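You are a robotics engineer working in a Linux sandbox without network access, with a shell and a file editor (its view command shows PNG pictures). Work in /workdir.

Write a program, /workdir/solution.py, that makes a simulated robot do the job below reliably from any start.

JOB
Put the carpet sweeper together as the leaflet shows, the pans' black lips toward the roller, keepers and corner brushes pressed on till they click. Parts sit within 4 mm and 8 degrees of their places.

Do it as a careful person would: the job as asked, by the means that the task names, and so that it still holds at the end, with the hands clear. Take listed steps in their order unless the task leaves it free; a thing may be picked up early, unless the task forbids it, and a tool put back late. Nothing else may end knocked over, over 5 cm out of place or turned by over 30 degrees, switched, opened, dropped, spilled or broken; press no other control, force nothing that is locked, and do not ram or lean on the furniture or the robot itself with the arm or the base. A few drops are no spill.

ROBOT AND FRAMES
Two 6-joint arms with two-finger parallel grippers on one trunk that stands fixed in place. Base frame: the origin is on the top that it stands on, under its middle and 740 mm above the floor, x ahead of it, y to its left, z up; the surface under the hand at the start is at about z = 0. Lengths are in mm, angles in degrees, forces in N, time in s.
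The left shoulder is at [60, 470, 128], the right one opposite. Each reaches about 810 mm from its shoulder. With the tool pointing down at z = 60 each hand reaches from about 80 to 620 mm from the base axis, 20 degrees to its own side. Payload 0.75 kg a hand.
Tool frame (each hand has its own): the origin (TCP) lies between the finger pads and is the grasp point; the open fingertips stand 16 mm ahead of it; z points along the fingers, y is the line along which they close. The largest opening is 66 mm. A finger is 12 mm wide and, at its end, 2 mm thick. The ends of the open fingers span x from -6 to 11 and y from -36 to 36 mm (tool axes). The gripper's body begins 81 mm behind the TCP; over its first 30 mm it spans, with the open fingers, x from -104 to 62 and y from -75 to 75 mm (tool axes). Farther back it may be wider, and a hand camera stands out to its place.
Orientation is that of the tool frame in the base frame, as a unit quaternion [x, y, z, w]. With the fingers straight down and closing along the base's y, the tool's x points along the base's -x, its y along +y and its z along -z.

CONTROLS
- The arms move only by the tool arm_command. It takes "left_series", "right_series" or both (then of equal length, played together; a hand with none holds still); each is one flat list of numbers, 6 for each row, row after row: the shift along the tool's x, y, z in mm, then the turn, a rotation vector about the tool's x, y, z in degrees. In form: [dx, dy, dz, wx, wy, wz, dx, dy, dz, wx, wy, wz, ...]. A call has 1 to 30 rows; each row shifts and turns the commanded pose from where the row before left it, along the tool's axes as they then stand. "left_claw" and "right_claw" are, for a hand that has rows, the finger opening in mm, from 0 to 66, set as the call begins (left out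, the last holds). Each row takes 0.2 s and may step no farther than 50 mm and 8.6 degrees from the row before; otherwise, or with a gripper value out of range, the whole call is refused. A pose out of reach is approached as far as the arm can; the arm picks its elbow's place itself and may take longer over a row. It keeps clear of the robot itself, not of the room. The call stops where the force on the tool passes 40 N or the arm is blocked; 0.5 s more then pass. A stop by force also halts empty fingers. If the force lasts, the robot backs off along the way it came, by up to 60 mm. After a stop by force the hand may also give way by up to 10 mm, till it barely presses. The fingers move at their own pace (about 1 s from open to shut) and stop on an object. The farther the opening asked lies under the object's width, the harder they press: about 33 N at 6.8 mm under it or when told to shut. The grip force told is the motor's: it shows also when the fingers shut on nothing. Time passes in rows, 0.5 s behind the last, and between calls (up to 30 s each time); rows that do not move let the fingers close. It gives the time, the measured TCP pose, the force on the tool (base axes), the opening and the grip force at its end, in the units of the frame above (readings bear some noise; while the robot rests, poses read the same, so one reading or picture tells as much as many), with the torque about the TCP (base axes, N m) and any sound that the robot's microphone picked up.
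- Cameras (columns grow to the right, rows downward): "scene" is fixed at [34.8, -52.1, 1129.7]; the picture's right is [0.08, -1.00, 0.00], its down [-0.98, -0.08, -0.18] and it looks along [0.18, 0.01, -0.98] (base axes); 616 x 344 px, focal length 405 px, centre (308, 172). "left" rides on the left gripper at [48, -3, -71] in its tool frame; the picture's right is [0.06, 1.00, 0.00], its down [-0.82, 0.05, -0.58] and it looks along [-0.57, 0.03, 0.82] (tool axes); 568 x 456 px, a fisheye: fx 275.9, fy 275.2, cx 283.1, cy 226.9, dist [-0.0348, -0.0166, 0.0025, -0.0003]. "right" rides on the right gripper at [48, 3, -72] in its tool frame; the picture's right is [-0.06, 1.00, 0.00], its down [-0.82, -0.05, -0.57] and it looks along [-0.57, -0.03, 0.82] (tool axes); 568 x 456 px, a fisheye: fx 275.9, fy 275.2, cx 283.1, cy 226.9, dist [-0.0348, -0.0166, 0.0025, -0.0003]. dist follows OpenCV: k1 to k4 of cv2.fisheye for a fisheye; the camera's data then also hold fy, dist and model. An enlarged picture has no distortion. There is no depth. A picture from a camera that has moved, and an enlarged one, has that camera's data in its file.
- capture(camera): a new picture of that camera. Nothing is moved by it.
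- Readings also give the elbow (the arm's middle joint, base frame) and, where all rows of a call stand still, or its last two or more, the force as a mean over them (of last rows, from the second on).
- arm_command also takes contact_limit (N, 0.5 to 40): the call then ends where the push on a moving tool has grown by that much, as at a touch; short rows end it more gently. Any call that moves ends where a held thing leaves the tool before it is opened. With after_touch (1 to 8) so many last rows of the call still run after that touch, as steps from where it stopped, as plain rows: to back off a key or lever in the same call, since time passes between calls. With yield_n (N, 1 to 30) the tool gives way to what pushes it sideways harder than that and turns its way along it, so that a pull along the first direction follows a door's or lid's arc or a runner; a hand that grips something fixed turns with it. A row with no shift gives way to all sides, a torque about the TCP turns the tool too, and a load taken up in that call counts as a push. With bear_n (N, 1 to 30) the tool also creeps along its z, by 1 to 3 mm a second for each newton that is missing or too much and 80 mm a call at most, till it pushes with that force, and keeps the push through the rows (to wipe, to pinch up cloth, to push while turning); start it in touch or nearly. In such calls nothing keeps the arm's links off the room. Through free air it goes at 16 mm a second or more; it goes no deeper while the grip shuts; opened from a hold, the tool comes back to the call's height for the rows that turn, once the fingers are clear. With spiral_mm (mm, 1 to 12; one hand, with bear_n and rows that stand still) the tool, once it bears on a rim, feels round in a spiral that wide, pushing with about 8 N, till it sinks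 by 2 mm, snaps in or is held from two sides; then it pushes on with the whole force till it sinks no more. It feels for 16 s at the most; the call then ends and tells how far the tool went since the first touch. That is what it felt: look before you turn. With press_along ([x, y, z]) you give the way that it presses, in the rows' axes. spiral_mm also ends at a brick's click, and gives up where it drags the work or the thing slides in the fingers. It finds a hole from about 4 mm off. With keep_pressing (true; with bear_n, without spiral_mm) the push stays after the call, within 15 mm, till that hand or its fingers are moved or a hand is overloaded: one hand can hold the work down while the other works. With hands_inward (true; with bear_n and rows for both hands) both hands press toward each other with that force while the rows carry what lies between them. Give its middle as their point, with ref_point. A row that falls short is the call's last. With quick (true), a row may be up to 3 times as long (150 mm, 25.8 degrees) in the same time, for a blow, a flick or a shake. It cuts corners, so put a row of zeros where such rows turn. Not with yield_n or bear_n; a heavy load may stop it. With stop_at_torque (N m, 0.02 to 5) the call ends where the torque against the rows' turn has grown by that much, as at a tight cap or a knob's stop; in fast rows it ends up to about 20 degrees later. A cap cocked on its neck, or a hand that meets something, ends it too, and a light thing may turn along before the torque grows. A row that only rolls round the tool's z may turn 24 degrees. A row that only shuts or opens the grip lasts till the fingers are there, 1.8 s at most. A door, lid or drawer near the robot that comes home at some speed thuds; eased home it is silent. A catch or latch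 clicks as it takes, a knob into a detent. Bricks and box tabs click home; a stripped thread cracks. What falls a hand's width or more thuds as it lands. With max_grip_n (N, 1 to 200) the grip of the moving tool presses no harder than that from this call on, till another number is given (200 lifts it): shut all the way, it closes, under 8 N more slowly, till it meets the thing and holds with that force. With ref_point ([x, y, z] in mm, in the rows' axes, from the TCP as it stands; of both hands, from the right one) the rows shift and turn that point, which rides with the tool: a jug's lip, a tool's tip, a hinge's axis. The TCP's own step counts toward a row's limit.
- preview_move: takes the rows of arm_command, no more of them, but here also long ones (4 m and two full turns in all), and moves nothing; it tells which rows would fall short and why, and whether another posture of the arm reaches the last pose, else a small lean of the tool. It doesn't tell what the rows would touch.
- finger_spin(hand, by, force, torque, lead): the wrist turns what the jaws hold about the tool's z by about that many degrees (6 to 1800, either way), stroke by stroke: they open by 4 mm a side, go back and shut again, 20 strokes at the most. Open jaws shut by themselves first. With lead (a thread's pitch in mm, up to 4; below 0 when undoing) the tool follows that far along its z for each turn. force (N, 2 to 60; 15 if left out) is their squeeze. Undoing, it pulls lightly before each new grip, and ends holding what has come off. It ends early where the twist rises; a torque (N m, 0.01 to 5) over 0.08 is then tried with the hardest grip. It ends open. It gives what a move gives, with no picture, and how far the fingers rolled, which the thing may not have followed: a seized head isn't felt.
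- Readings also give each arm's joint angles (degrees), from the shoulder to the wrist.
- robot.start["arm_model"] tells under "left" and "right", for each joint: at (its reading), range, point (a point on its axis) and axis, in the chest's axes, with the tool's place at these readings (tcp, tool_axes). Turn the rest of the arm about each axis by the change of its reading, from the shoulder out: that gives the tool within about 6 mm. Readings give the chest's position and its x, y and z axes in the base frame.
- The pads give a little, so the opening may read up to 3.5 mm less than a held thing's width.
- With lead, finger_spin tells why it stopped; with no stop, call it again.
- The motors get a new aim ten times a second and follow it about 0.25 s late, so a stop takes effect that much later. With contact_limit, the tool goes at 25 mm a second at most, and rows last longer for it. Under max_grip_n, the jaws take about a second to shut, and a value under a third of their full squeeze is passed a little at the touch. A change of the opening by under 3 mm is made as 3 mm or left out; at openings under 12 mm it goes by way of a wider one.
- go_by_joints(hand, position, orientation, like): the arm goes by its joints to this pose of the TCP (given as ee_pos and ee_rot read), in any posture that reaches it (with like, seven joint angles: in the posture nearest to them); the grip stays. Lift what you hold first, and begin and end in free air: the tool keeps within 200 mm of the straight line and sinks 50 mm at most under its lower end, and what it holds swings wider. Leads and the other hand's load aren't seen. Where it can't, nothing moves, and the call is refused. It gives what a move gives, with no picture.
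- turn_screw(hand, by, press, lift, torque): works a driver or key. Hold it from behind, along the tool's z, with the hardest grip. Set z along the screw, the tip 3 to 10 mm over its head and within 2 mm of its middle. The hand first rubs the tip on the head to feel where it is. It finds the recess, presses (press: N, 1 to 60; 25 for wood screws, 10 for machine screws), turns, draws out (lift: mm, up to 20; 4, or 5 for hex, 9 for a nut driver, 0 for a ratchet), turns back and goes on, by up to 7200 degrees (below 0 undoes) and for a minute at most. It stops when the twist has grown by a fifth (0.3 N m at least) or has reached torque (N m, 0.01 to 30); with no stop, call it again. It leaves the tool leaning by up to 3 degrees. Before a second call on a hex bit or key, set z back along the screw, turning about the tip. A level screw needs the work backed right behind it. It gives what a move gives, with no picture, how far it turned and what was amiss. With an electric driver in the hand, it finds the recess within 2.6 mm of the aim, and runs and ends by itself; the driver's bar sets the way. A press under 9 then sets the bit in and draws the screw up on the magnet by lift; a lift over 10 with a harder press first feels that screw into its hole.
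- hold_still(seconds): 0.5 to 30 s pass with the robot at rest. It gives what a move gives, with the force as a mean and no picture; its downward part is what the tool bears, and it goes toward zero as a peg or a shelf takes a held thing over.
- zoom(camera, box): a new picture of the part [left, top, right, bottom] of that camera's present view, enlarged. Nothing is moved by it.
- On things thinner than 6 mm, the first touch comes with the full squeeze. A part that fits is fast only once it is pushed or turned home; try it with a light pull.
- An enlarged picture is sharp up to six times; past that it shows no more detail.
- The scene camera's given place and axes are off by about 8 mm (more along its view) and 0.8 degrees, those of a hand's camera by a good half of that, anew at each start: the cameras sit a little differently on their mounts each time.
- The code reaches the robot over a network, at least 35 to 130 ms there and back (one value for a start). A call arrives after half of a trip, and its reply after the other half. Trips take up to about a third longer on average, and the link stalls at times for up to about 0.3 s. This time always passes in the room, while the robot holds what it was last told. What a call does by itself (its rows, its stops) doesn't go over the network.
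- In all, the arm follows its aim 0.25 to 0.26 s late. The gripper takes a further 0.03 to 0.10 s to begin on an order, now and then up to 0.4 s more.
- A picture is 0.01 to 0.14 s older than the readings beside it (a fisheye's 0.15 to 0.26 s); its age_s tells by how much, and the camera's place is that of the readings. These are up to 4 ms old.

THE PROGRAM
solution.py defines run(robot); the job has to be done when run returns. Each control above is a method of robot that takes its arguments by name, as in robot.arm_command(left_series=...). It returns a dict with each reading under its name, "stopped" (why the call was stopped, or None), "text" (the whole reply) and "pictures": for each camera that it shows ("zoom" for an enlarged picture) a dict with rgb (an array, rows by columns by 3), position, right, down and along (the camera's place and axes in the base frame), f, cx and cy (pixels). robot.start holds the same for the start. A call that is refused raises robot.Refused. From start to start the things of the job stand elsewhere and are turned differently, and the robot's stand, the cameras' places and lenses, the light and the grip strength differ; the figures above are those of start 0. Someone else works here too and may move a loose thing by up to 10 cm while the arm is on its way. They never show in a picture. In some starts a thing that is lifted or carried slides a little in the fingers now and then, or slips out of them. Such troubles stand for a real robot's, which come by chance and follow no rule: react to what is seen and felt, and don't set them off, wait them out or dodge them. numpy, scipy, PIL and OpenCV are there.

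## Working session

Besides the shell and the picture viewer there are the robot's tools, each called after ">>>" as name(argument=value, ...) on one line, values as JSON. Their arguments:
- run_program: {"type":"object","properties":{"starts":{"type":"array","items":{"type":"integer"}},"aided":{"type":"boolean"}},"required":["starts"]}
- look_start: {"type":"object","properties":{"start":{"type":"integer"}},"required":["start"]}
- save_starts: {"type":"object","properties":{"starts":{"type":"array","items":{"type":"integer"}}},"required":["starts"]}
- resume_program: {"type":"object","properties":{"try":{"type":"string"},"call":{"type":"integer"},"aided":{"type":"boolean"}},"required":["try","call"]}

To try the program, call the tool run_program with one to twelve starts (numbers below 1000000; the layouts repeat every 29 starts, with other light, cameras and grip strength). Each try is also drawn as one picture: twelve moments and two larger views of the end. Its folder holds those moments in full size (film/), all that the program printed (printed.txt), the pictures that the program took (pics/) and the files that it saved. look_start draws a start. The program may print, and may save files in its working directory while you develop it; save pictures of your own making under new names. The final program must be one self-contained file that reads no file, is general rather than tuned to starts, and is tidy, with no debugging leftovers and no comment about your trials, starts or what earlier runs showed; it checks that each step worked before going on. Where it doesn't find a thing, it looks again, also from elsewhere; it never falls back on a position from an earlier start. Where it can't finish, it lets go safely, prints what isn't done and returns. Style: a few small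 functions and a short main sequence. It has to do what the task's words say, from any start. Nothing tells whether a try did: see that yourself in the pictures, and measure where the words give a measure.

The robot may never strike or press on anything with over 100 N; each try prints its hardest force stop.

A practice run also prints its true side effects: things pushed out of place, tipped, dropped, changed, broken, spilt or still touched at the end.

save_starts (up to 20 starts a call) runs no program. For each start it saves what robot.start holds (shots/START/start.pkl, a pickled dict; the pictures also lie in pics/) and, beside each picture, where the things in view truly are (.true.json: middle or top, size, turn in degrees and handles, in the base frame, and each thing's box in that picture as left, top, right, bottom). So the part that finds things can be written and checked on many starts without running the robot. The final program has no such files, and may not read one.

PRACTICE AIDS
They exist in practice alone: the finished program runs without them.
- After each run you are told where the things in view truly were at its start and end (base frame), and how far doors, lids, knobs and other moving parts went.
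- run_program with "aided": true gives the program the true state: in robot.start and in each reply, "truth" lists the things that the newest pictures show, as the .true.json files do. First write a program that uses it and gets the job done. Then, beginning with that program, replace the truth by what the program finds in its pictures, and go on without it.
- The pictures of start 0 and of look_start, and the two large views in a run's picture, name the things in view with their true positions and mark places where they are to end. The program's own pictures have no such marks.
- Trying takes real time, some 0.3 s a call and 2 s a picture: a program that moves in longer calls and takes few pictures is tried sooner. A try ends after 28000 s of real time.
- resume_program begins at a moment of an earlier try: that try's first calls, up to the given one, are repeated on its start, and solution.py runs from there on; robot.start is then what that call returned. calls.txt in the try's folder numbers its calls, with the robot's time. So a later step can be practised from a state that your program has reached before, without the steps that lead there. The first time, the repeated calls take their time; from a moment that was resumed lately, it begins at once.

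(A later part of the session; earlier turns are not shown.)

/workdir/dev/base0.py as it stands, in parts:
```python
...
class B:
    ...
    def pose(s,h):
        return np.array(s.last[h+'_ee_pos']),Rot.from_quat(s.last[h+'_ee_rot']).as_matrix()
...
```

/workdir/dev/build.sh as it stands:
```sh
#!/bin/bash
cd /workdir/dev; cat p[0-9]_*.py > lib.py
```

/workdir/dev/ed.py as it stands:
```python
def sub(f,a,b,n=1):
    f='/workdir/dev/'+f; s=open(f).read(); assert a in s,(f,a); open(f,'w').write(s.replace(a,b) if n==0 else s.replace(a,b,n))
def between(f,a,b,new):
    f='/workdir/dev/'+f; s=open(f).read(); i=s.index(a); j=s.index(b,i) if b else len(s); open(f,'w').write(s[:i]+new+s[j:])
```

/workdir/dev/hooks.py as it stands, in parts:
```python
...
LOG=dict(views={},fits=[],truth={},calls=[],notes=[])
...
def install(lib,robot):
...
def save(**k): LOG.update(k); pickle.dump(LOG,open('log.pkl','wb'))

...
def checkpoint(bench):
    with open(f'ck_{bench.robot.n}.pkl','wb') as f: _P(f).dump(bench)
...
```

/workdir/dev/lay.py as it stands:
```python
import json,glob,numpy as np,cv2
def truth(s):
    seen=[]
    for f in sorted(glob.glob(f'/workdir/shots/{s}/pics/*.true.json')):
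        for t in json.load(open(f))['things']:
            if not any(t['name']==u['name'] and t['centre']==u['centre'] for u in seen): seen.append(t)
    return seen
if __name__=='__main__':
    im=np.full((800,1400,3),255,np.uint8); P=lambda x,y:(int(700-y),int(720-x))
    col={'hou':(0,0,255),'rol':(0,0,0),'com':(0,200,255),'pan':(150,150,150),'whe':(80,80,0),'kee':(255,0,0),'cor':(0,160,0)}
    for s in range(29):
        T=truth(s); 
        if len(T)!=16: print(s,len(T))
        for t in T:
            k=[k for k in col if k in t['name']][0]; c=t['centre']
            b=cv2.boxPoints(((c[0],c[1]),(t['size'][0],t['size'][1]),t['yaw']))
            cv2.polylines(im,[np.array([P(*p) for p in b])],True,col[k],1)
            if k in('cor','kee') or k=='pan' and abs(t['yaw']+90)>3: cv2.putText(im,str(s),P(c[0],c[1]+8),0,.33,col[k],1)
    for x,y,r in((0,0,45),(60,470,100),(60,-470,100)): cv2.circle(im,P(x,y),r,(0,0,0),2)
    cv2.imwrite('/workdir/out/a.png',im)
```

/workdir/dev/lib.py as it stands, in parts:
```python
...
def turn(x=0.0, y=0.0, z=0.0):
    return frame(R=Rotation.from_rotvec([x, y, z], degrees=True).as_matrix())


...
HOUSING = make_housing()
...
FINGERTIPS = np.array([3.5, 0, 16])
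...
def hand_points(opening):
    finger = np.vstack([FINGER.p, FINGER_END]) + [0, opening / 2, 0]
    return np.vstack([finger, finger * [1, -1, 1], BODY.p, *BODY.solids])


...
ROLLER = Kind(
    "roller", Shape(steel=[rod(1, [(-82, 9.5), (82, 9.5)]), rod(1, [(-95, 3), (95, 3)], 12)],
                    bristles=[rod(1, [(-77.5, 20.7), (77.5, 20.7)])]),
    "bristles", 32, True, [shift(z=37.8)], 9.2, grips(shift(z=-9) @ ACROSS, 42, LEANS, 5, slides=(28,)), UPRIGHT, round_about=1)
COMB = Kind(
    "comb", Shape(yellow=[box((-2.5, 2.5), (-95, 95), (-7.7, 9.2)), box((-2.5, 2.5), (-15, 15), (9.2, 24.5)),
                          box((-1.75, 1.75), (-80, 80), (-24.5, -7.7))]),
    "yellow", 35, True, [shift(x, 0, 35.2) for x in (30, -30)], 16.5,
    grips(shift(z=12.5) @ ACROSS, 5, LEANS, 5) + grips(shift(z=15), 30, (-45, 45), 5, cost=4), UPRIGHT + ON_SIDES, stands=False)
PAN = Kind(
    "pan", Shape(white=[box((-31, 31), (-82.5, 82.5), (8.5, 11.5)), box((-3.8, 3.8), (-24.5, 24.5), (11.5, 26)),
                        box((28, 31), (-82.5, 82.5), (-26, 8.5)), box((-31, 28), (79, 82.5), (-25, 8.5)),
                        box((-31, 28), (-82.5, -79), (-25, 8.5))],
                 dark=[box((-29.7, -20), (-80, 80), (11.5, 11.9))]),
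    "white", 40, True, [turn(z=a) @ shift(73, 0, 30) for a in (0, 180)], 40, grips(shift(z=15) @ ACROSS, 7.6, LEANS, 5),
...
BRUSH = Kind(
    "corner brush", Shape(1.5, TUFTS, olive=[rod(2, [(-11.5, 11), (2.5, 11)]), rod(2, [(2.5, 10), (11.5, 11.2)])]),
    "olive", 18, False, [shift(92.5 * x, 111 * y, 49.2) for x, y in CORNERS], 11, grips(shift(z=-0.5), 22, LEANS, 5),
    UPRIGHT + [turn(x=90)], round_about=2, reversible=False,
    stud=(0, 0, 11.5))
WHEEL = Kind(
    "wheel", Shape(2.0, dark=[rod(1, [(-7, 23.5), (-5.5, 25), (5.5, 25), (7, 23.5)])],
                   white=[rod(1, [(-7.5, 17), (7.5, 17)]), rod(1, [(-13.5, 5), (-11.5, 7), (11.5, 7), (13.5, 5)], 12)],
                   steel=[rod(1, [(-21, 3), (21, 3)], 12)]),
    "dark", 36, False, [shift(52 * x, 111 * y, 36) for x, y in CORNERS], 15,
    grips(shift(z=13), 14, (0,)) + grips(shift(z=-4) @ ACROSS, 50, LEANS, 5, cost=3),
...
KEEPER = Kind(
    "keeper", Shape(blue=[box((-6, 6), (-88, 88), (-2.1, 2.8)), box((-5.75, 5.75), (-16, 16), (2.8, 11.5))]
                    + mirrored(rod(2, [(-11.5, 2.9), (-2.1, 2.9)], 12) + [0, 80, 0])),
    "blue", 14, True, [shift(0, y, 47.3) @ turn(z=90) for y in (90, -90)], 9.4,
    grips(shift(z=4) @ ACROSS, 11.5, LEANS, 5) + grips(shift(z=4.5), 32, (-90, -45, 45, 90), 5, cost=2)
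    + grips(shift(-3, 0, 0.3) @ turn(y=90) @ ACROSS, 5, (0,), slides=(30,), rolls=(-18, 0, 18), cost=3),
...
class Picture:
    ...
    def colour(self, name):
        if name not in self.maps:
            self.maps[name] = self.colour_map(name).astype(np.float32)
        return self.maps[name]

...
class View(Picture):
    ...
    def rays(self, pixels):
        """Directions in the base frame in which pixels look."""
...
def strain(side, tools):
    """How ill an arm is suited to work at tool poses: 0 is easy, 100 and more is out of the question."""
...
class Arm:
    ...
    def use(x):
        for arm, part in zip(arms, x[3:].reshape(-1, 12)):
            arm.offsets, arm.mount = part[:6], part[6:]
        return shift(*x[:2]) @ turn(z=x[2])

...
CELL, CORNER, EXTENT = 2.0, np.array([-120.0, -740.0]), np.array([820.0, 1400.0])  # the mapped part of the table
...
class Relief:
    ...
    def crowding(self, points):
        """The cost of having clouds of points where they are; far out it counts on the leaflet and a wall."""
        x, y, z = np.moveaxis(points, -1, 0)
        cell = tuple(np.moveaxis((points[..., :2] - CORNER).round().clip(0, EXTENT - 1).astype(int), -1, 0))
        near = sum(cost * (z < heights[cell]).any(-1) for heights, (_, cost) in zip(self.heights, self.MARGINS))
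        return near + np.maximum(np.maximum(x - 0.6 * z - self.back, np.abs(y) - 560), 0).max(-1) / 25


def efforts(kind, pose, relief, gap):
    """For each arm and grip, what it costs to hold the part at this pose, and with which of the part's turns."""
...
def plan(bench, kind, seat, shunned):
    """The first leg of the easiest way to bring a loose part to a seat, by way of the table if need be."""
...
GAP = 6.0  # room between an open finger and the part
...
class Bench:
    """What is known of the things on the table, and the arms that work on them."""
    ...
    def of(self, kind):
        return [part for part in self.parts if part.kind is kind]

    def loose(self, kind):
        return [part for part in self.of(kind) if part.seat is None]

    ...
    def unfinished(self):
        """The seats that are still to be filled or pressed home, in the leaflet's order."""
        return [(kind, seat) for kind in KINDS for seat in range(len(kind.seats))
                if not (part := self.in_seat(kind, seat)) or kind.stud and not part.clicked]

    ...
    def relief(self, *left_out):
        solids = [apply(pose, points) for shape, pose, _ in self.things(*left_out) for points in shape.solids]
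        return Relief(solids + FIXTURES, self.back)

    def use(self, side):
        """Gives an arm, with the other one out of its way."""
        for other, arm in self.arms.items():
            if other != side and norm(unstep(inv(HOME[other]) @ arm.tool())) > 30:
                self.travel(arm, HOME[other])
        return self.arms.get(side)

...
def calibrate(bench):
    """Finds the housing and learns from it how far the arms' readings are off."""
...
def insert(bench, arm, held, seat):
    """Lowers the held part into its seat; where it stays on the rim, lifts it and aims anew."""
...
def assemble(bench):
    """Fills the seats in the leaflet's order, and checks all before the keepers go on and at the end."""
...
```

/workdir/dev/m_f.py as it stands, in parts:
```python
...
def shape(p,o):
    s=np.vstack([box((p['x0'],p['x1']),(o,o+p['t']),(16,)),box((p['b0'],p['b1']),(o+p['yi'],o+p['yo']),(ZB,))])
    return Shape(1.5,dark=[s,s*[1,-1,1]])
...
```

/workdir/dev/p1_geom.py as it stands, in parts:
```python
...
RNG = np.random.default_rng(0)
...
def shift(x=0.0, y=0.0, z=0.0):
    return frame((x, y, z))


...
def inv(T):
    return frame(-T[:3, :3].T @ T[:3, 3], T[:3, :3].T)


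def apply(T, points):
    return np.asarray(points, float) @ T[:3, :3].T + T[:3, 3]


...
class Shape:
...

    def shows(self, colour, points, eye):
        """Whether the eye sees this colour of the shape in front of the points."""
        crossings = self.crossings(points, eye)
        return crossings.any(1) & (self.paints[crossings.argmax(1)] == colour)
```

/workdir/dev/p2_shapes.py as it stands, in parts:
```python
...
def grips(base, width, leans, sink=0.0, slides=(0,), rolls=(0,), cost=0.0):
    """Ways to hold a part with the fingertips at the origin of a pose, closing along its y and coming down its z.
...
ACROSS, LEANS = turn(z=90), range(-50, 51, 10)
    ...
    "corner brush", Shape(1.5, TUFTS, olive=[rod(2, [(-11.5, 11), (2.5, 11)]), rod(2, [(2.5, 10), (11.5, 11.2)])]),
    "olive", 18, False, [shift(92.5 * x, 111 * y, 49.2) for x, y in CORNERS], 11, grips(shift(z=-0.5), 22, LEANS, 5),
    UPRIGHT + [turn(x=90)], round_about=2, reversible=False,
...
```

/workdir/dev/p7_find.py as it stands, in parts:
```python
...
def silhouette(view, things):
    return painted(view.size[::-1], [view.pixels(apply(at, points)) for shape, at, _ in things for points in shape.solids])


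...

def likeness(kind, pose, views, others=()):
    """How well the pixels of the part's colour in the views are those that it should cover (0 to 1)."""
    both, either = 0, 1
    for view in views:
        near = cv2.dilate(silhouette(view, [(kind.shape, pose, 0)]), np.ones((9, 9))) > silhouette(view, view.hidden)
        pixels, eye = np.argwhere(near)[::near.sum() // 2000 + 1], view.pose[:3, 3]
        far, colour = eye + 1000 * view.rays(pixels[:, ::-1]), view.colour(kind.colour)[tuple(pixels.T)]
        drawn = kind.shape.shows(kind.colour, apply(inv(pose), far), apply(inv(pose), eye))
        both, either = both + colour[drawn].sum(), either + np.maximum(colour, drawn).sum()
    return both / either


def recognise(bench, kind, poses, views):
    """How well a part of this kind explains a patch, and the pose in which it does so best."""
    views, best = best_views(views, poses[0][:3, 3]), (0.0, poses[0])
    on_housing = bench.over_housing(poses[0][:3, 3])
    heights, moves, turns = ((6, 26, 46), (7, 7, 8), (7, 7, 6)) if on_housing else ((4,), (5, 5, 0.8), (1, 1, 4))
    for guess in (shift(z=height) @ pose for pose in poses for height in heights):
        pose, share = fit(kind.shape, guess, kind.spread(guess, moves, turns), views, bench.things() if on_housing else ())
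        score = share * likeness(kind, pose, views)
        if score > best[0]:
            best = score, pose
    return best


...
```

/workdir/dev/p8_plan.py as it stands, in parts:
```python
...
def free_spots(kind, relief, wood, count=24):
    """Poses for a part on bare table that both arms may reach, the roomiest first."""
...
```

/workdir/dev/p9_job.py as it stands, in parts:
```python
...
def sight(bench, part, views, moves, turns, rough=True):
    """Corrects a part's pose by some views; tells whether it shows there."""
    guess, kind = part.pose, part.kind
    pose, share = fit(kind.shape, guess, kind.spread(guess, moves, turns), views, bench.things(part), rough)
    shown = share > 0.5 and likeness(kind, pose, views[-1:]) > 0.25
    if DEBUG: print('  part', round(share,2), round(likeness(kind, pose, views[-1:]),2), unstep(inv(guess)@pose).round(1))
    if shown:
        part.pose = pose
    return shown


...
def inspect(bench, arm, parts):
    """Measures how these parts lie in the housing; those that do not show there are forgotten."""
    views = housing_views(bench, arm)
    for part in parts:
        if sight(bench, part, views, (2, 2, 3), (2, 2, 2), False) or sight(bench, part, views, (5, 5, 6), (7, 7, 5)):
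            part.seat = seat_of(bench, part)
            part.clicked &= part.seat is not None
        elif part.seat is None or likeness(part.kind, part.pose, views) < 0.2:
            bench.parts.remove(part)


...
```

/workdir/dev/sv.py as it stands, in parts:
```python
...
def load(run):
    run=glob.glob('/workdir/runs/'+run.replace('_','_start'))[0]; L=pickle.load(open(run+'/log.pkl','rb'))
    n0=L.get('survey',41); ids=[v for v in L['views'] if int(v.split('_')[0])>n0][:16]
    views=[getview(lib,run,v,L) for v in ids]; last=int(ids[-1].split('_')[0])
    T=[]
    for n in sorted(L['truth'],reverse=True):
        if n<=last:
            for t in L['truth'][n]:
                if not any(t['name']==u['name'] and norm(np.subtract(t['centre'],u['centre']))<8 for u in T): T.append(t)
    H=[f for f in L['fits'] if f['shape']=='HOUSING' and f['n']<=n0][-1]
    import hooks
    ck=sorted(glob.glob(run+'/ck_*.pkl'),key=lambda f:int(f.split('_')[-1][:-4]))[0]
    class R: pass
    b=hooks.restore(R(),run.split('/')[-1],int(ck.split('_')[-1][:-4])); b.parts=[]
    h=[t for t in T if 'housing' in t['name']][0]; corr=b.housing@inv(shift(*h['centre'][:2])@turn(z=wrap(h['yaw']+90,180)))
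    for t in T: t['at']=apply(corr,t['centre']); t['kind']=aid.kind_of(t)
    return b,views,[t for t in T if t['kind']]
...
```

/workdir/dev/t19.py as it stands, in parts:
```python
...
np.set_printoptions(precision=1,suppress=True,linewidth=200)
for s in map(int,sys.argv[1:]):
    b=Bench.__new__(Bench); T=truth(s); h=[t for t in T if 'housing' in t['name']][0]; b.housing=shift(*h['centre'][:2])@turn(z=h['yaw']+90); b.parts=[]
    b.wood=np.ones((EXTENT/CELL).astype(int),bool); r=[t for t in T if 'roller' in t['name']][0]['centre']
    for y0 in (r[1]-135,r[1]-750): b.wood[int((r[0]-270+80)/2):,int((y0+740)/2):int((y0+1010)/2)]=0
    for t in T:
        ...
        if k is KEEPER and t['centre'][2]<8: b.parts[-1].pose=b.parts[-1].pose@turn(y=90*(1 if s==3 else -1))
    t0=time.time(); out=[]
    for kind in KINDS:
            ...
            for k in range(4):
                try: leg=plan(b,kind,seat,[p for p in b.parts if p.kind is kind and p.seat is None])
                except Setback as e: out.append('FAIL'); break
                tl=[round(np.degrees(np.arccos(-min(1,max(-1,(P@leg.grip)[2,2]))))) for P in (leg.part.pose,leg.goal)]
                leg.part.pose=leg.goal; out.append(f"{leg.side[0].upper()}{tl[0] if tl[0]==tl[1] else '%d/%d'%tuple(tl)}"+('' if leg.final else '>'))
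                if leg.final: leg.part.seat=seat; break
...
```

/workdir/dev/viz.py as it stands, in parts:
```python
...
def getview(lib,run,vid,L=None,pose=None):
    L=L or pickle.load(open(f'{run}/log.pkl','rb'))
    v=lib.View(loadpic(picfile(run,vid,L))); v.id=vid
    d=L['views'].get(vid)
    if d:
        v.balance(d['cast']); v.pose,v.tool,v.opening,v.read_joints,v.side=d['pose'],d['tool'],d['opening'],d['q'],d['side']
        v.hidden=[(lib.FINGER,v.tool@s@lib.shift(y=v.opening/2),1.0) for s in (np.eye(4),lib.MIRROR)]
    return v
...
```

```bash
cd /workdir/dev; export OMP_NUM_THREADS=1 OPENBLAS_NUM_THREADS=1; cat > e1.py <<'E'
from ed import *
between('p1_geom.py','    def shows(self',None,'''    def shows(self, colour, points, eye, covered=0.0):
        """Whether the eye sees this colour of the shape before the points, given what share of the way is covered."""
        crossings = self.crossings(points, eye)
        return (crossings.max(1) > covered) & (self.paints[crossings.argmax(1)] == colour)
''')
between('p7_find.py','def likeness','def recognise','''def likeness(kind, pose, views, housing):
    """How well the pixels of a part's colour go along with those that it should cover in the views (up to 1)."""
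    seen, drawn = [0, 1, 0, 1], [0, 0, 1, 1]
    for view in views:
        near = cv2.dilate(silhouette(view, [(kind.shape, pose, 0)]), np.ones((9, 9))) > silhouette(view, view.hidden)
        pixels, eye = np.argwhere(near)[::near.sum() // 2000 + 1], view.pose[:3, 3]
        far = eye + 1000 * view.rays(pixels[:, ::-1])
        covered = HOUSING.crossings(apply(inv(housing), far), apply(inv(housing), eye)).max(1)
        seen += list(view.colour(kind.colour)[tuple(pixels.T)])
        drawn += list(kind.shape.shows(kind.colour, apply(inv(pose), far), apply(inv(pose), eye), covered))
    return np.corrcoef(seen, drawn)[0, 1]


''')
sub('p7_find.py','likeness(kind, pose, views)\n        if','likeness(kind, pose, views, bench.housing)\n        if')
sub('p9_job.py','likeness(kind, pose, views[-1:])','likeness(kind, pose, views[-1:], bench.housing)',0)
sub('p9_job.py','likeness(part.kind, part.pose, views)','likeness(part.kind, part.pose, views, bench.housing)',0)
E
python e1.py; ./build.sh; cat > t35.py <<'E'
# likeness of logged close fits, and of the same fits displaced by 25 mm
from sv import *
import collections
R=collections.defaultdict(list)
for r in sys.argv[1:]:
    run=glob.glob('/workdir/runs/'+r.replace('_','_start'))[0]; L=pickle.load(open(run+'/log.pkl','rb')); H=None
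    for f in L['fits']:
        if f['shape']=='HOUSING':
            if f['share']>.5: H=f['pose']
            continue
        k=getattr(lib,f['shape'] or '',None)
        if not isinstance(k,Kind) or len(f['views'])!=1 or f['share']<.55 or f['n']<75 or RNG.random()<.5: continue
        v=getview(lib,run,f['views'][0][0],L); on=(abs(apply(inv(H),f['pose'][:3,3])[:2])<[110,130]).all()
        held=v.opening<50 and f['pose'][2,3]>60
        if held: continue
        R[k.name,bool(on)].append((likeness(k,f['pose'],[v],H),likeness(k,shift(20,20)@f['pose'],[v],H)))
for k,v in sorted(R.items()):
    v=np.array(v); print(k,len(v),np.percentile(v[:,0],[0,5,25,50]),np.percentile(v[:,1],[50,90,100]))
E
python t35.py 020_0 020_1 020_5 020_7 020_11 020_24
```

```text
('comb', False) 23 [0.83 0.89 0.9  0.91] [-0.  0.  0.]
('comb', True) 69 [0.34 0.37 0.47 0.62] [-0.01  0.    0.01]
('corner brush', False) 19 [0.76 0.77 0.83 0.86] [-0.05 -0.   -0.  ]
('corner brush', True) 17 [-0.11 -0.01  0.66  0.76] [-0.02  0.02  0.05]
('keeper', False) 7 [0.87 0.87 0.88 0.91] [-0.01 -0.01 -0.01]
('keeper', True) 4 [0.83 0.83 0.84 0.85] [-0.02 -0.02 -0.01]
('pan', False) 9 [0.45 0.54 0.75 0.79] [-0.14  0.28  0.28]
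('pan', True) 6 [0.71 0.72 0.77 0.9 ] [0.14 0.29 0.33]
('roller', False) 11 [0.17 0.35 0.53 0.58] [0.02 0.19 0.28]
('roller', True) 46 [0.18 0.35 0.49 0.58] [0.08 0.23 0.29]
('wheel', False) 12 [0.61 0.64 0.69 0.75] [-0.24 -0.2  -0.16]
('wheel', True) 5 [0.76 0.76 0.77 0.78] [-0.31 -0.29 -0.27]
```

```bash
cd /workdir/dev; export OMP_NUM_THREADS=1 OPENBLAS_NUM_THREADS=1; cat > e1.py <<'E'
from ed import *
sub('p9_job.py','bench.housing) > 0.25','bench.housing) > 0.15')
sub('t19.py',"b.parts=[]","b.parts=[]; b.back=b.housing[0,3]+150")
sub('t19.py',"int((r[0]-270+80)/2)","int((r[0]-270+120)/2)")
sub('t19.py',"leg=plan(b,kind,seat,[p for p in b.parts if p.kind is kind and p.seat is None])","leg=plan(b,kind,seat,np.zeros((2,len(kind.grips))))")
sub('t19.py',"(P@leg.grip)","(P@leg.grip.tool)")
sub('t19.py',"""+('' if leg.final else '>'))""","""+('*'*(leg.grip.cost>0))+('' if leg.final else '>'))""")
E
python e1.py; ./build.sh; (python t19.py $(seq 0 2 28) > /tmp/a.txt & python t19.py $(seq 1 2 28) > /tmp/b.txt; wait); cat /tmp/a.txt /tmp/b.txt | sort -n
```

```text
0 | ro L10 | co L20 L10 | pa R20 R10 | co R10 R0>L10 R10 R30 | wh R0 R0>L0 R0 R0>L0 | ke L0 L10>R0 4
1 | ro L0 | co L10 L10 | pa R20 R10 | co R10 L30 R0 R30 | wh R0 R0>L0 R0 R0>L0 | ke L0 L10>R0 4
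2 | ro L0 | co L10 L10 | pa R20 R0 | co R10 R0>L10 R10 R20 | wh R0 R0>L0 R0 R0>L0 | ke L0 L10>R0 5
3 | ro L0 | co L10 L10 | pa R20 R10 | co R10 R0>L10 R10 R20 | wh R0 R0>L0 R0 R0>L0 | ke L10 FAIL 4
4 | ro L0 | co L10 L10 | pa R20 R10 | co R10 R0>L10 R10 R30 | wh R0 R0>L0 R0 R0>L0 | ke L0 L10>R0 5
5 | ro L0 | co L20 L10 | pa R20 R10 | co R10 L30 R0 R20 | wh R0 R0>L0 R0 R0>L0 | ke L0 L0>R0 4
6 | ro L0 | co L0 L0 | pa R20 R10 | co R0 L10 R0 R30 | wh R0 R0>L0 R0 R0>L0 | ke L10 L10 4
7 | ro L0 | co L10 L10 | pa R20 R0 | co R10 L10 R10 L20 | wh R0/15 R0>L0 R0 R0>L0 | ke L0 L20 5
8 | ro L0 | co L20 L10 | pa R20 R10 | co R10 L10 R0 R20 | wh R0 R0>L0 R0 R0>L0 | ke L0 L0>R0 4
9 | ro L0 | co L20 L10 | pa R20 R10 | co R10 L10 R10 R20 | wh R0 R0>L0 R0 R0>L0 | ke L0 L10>R0 4
10 | ro L0 | co L0 L0 | pa R20 R10 | co R0 R0>L0 R10 R30 | wh R0 R0/15>L0 R0 R0/15>L0 | ke L0 L30 5
11 | ro L20 | co L30 L30 | pa R0 R0 | co R0 R20 R10 R10 | wh R0 R0/15 R0 R0 | ke L20 L0>R0 3
12 | ro L0 | co L10 L10 | pa R20 R10 | co R10 L20 R0 R30 | wh R0 R0>L0 R0 R0>L0 | ke L0 L10>R0 4
13 | ro L0>R0 | co L40 L30 | pa R10 R0 | co R0 R20 R0 R10 | wh R0 R0/30 R0 R0/15 | ke R10 R20 4
14 | ro L0 | co L10 L10 | pa R30 R10 | co R10 R0>L0 R0 R30 | wh R0/15 R0>L0 R0 R0>L0 | ke L0 L10>R10 5
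15 | ro L20 | co L30 L20 | pa R10 R0 | co R0 R20 R10 R10 | wh R0 R0/30 R0 R0/15 | ke L10 L0>R0 3
16 | ro L0 | co L20 L10 | pa R20 R10 | co R10 R0>L10 R10 R20 | wh R0 R0>L0 R0 R0>L0 | ke L0 L20>R0 6
17 | ro L10 | co L20 L20 | pa R0 R0 | co R0 R20 R20 R10 | wh R0 R0/15 R15/0 R15 | ke L10 L10>R10 4
18 | ro L0 | co L10 L10 | pa R20 R0 | co R0 L10 R0 R20 | wh R0 R0>L0 R0 R0>L0 | ke L0 L0>R0 4
19 | ro L0 | co L10 L0 | pa R20 R10 | co R10 L10 R0 R30 | wh R0 R0>L0 R0 R0>L0 | ke L0 L30 4
20 | ro L10 | co L20 L10 | pa R20 R10 | co R10 L30 R0 R20 | wh R0 R0>L0 R0 R0/30 | ke L0 L0>R0 3
21 | ro L0 | co L10 L10 | pa R20 R0 | co R10 L10 R0 R20 | wh R0 R0>L0 R0 R0>L0 | ke L0 L10>R0 4
22 | ro L0 | co L10 L10 | pa R20 R0 | co R10 R10>L10 R10 R20 | wh R0 R0>L0 R0 R0/30 | ke L0 L10>R0 5
23 | ro L0 | co L10 L0 | pa R30 R20 | co R10 L10 R0 R40 | wh R0/15 R0>L0 R0 R0>L0 | ke L0 L20 5
24 | ro L20 | co L30 L30 | pa R0 R0 | co R10 R20 R10 R20 | wh R0 R0/15 R0 R15 | ke L10 L0>R0 4
25 | ro L0 | co L0 L0 | pa R20 R10 | co R10 L10 R0 R30 | wh R0 R0>L0 R0 R0>L0 | ke L0 L20 4
26 | ro L0 | co L10 L0 | pa R20 R0 | co R10 R0>L10 R10 R30 | wh R0 R0>L15/0 R0 R0>L15/0 | ke L0 R10 4
27 | ro L20 | co L30 L30 | pa R0 R0 | co R0 R20 R10 R10 | wh R0 R0/15 R0 R0/15 | ke L20 L0>R0 3
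28 | ro L0 | co L10 L0 | pa R30 R10 | co R10 L20 R0 R30 | wh R0/15 R0>L0 R0 R0>L0 | ke L0 L45* 4
```

```bash
cd /workdir/dev; export OMP_NUM_THREADS=1 OPENBLAS_NUM_THREADS=1; python - <<'E'
from lay import *
for s in (3,32,28):
    for t in truth(s):
        if 'keeper' in t['name'] or 'housing' in t['name']: print(s,t)
import cv2
ims=[cv2.imread(f'/workdir/shots/{s}/pics/000_scene.png') for s in (3,32)]
cv2.imwrite('/workdir/out/a.png',np.hstack([cv2.resize(i[50:260,120:400],None,fx=2.7,fy=2.7,interpolation=cv2.INTER_CUBIC) for i in ims]))
E
cat > /workdir/solution.py <<'E'
import sys; sys.path.insert(0,'/workdir/dev')
import hooks,lib,aid,traceback
from lib import *
lib.DEBUG=1; lib.checkpoint=hooks.checkpoint
def run(robot):
    robot=hooks.install(lib,robot); sys.stdout=open('out.txt','w',1)
    try:
        bench=Bench(robot); calibrate(bench); hooks.LOG['survey']=robot.n; hooks.checkpoint(bench)
        assemble(bench); bench.use(None)
    except Exception: traceback.print_exc(file=sys.stdout)
    hooks.save(H=bench.housing,arms={h:(a.offsets,a.mount,a.camera) for h,a in bench.arms.items()}); sys.stdout=sys.__stdout__
    print('unfinished',[(k.name,s) for k,s in bench.unfinished()])
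E
```

```text
3 {'name': 'carpet sweeper housing', 'centre': [328.0, -4.0, 24.0], 'size': [260.0, 228.0, 47.0], 'yaw': -87.0, 'tilt': 0, 'foot_top_z': [0.0, 47.0], 'box': [-6, -22, 123, 178]}
3 {'name': 'axle keeper', 'centre': [311.0, 140.0, 6.0], 'size': [12.0, 176.0, 23.0], 'yaw': -86.0, 'tilt': 90, 'foot_top_z': [0.0, 12.0], 'box': [-1, -18, 120, 156]}
3 {'name': 'axle keeper', 'centre': [215.0, 346.0, 15.0], 'size': [12.0, 176.0, 23.0], 'yaw': 139.0, 'tilt': 1, 'foot_top_z': [2.0, 27.0], 'box': [106, -63, 255, 37]}
32 {'name': 'carpet sweeper housing', 'centre': [328.0, -4.0, 24.0], 'size': [260.0, 228.0, 47.0], 'yaw': -87.0, 'tilt': 0, 'foot_top_z': [0.0, 47.0], 'box': [-4, -26, 143, 169]}
32 {'name': 'axle keeper', 'centre': [311.0, 140.0, 6.0], 'size': [12.0, 176.0, 23.0], 'yaw': -86.0, 'tilt': 90, 'foot_top_z': [0.0, 12.0], 'box': [32, -8, 134, 134]}
32 {'name': 'axle keeper', 'centre': [215.0, 346.0, 15.0], 'size': [12.0, 176.0, 23.0], 'yaw': 139.0, 'tilt': 1, 'foot_top_z': [2.0, 27.0], 'box': [109, -64, 263, 42]}
28 {'name': 'carpet sweeper housing', 'centre': [335.0, 48.0, 24.0], 'size': [260.0, 228.0, 47.0], 'yaw': -94.0, 'tilt': 0, 'foot_top_z': [0.0, 47.0], 'box': [70, -4, 420, 225]}
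28 {'name': 'axle keeper', 'centre': [170.0, 351.0, 6.0], 'size': [12.0, 176.0, 23.0], 'yaw': 175.0, 'tilt': 90, 'foot_top_z': [0.0, 12.0], 'box': [430, -9, 531, 65]}
28 {'name': 'axle keeper', 'centre': [251.0, 350.0, 18.0], 'size': [12.0, 176.0, 23.0], 'yaw': 0.0, 'tilt': 0, 'foot_top_z': [6.0, 29.0], 'box': [436, 51, 531, 104]}
```

View /workdir/out/a.png

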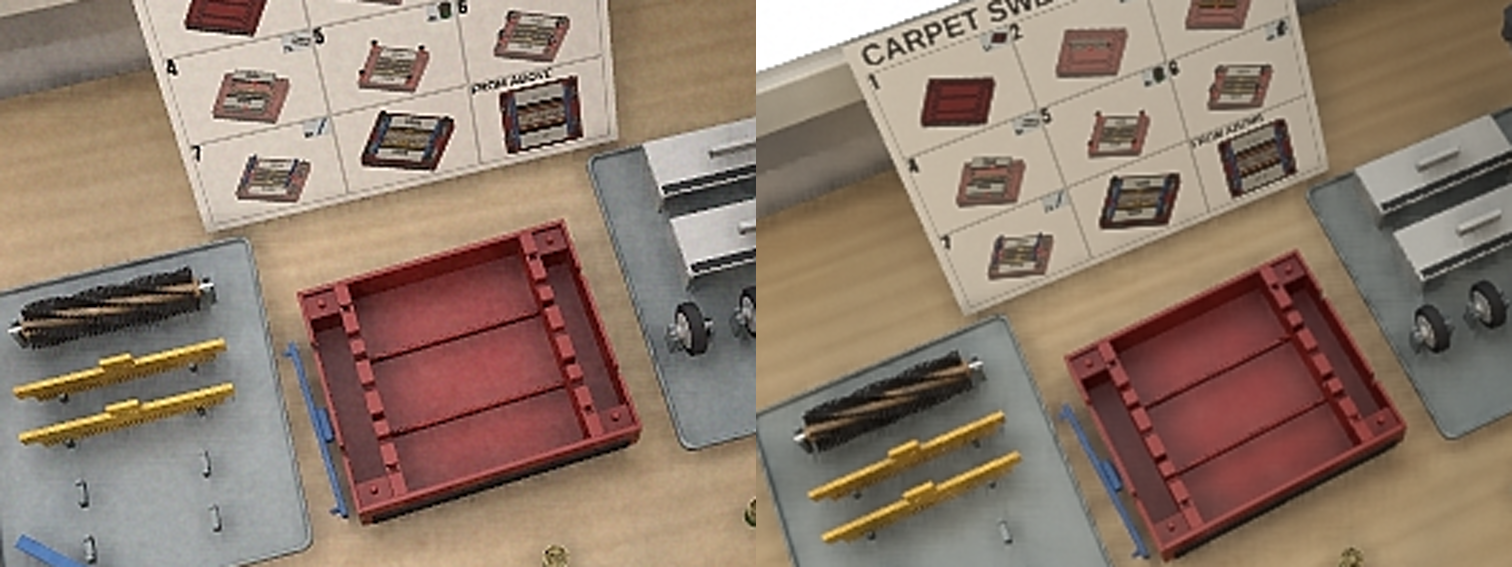

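```bash
cd /workdir/dev; export OMP_NUM_THREADS=1 OPENBLAS_NUM_THREADS=1; cat > t36.py <<'E'
import sys; sys.argv=['',"3"]
exec(open('t19.py').read())
p=b.loose(KEEPER)[0]; print(p.pose)
rel=b.relief(p); c,t=efforts(KEEPER,p.pose,rel,GAP)
for j,g in enumerate(KEEPER.grips):
    if g.cost==3:
        for T in KEEPER.turns:
            tool=p.pose@T@g.tool; pts=apply(tool,hand_points(g.width+2*GAP))
            print(j,g.roll,apply(tool,FINGERTIPS),tool[:3,2],tool[:3,1],rel.crowding(pts),strain('left',tool),strain('right',tool),c[:,j])
E
python t36.py
```

```text
3 | ro L0 | co L10 L10 | pa R20 R10 | co R10 R0>L10 R10 R20 | wh R0 R0>L0 R0 R0>L0 | ke L10 FAIL 5
[[  0.    1.    0.1 311. ]
 [ -0.    0.1  -1.  140. ]
 [ -1.    0.    0.    6. ]
 [  0.    0.    0.    1. ]]
30 -18 [281.1 137.6   9. ] [ 0.  -0.3  1. ] [ 0.1 -0.9 -0.3] 102.1837074271417 101.0 104.0 [ 10.9 114.9]
30 -18 [340.9 141.8   3. ] [ 0.  -0.3 -1. ] [ 0.1 -0.9  0.3] 1.4 0.0 104.0 [ 10.9 114.9]
31 0 [281.1 137.6   9. ] [0. 0. 1.] [ 0.1 -1.   0. ] 102.30343439414963 101.0 104.0 [104.7 208.7]
31 0 [340.9 141.8   3. ] [-0. -0. -1.] [ 0.1 -1.   0. ] 101.4 0.0 104.0 [104.7 208.7]
32 18 [281.1 137.6   9. ] [-0.   0.3  1. ] [ 0.1 -0.9  0.3] 102.31074861791136 101.25868727900206 104.0 [110.9 214.9]
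32 18 [340.9 141.8   3. ] [-0.   0.3 -1. ] [ 0.1 -0.9 -0.3] 101.4 0.0 104.0 [110.9 214.9]
33 -18 [340.9 141.8   9. ] [-0.   0.3  1. ] [-0.1  0.9 -0.3] 101.4 102.10101272638788 104.0 [110.9 214.7]
33 -18 [281.1 137.6   3. ] [-0.   0.3 -1. ] [-0.1  0.9  0.3] 101.4 0.0 103.76452130175785 [110.9 214.7]
34 0 [340.9 141.8   9. ] [-0.  0.  1.] [-0.1  1.  -0. ] 101.4 101.00096907082022 104.0 [104.7 208.7]
34 0 [281.1 137.6   3. ] [ 0. -0. -1.] [-0.1  1.  -0. ] 101.4 0.0 104.0 [104.7 208.7]
35 18 [340.9 141.8   9. ] [ 0.  -0.3  1. ] [-0.1  0.9  0.3] 101.4 101.0 104.0 [ 10.9 114.9]
35 18 [281.1 137.6   3. ] [ 0.  -0.3 -1. ] [-0.1  0.9 -0.3] 1.4 0.0 104.0 [ 10.9 114.9]
```

```bash
cd /workdir/dev; export OMP_NUM_THREADS=1 OPENBLAS_NUM_THREADS=1; cat > e1.py <<'E'
from ed import *
between('p8_plan.py','def free_spots','def easiest','''def free_spots(kind, relief, wood):
    """Roomy poses for a part on bare table that both arms may reach, at all headings."""
    bare = wood & (relief.heights[0][::int(CELL), ::int(CELL)] < 2)
    room = CELL * cv2.distanceTransform(bare.astype(np.uint8), cv2.DIST_L2, 5)
    for rest, yaw in itertools.product(kind.rests[not kind.stands:], range(0, 360, 30)):
        places = RNG.uniform([90, -220], [280, 220], (150, 2))
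        outline = apply(turn(z=yaw) @ rest, kind.shape.p[::5])[:, :2]
        free = room[tuple(((places[:, None] + outline - CORNER) / CELL).astype(int).T)].min(0)
        worth = np.minimum(free, 45) - np.abs(places[:, 1]) / 6 - 100 * (free < 12)
        yield from (shift(*places[i]) @ turn(z=yaw) @ rest for i in np.argsort(-worth)[:2] if free[i] >= 12)


''')
E
python e1.py; ./build.sh; python t19.py 3 28 0
cat > t37.py <<'E'
# dropped poses
import sys; sys.argv=['']
src=open('t19.py').read().replace("for s in map(int,sys.argv[1:]):","for s in (0,13,23):").replace("    t0=time.time(); out=[]","""    for k,R,xy in ((COMB,turn(y=90),(200,200)),(BRUSH,turn(x=90),(170,-130)),(WHEEL,turn(x=56),(160,-200)),(PAN,turn(),None),(ROLLER,turn(),None)):
        if xy: b.of(k)[0].pose=shift(*xy)@turn(z=RNG.uniform(0,360))@k.rests[1]
    t0=time.time(); out=[]""")
exec(src)
E
python t37.py
```

```text
3 | ro L0 | co L10 L10 | pa R20 R10 | co R10 R0>L10 R10 R20 | wh R0 R0>L0 R0 R0>L0 | ke L10 L18*>R45* 7
28 | ro L0 | co L10 L0 | pa R30 R10 | co R10 L20 R0 R30 | wh R0/15 R0>L0 R0 R0>L0 | ke L0 L45* 6
0 | ro L10 | co L20 L10 | pa R20 R10 | co R10 R0>L10 R10 R30 | wh R0 R0>L0 R0 R0>L0 | ke L0 L10>R0 6
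0 | ro L10 | co L20 FAIL | pa R20 R10 | co R10 R10>L10 R30 FAIL | wh R0 R0>L0 R0 R36/20* | ke L0 L10>R0 7
13 | ro L0>R0 | co L40 FAIL | pa R10 R0 | co R0 R20 R10 R40/50 | wh R0 R0/30 R0 R36/20*>L0/15 | ke R10 R20 6
23 | ro L0 | co L10 FAIL | pa R30 R20 | co R10 L10 R20 R40/50 | wh R0/15 R0>L0 R0 R36/20*>L0 | ke L0 L20 6
```

```bash
cd /workdir/dev; export OMP_NUM_THREADS=1 OPENBLAS_NUM_THREADS=1; cat > e1.py <<'E'
from ed import *
sub('p2_shapes.py','grips(shift(z=-0.5), 22, LEANS, 5)','grips(shift(z=-0.5), 22, (*LEANS, -90, 90), 5)')
E
python e1.py; ./build.sh
```

```text
(no output)
```

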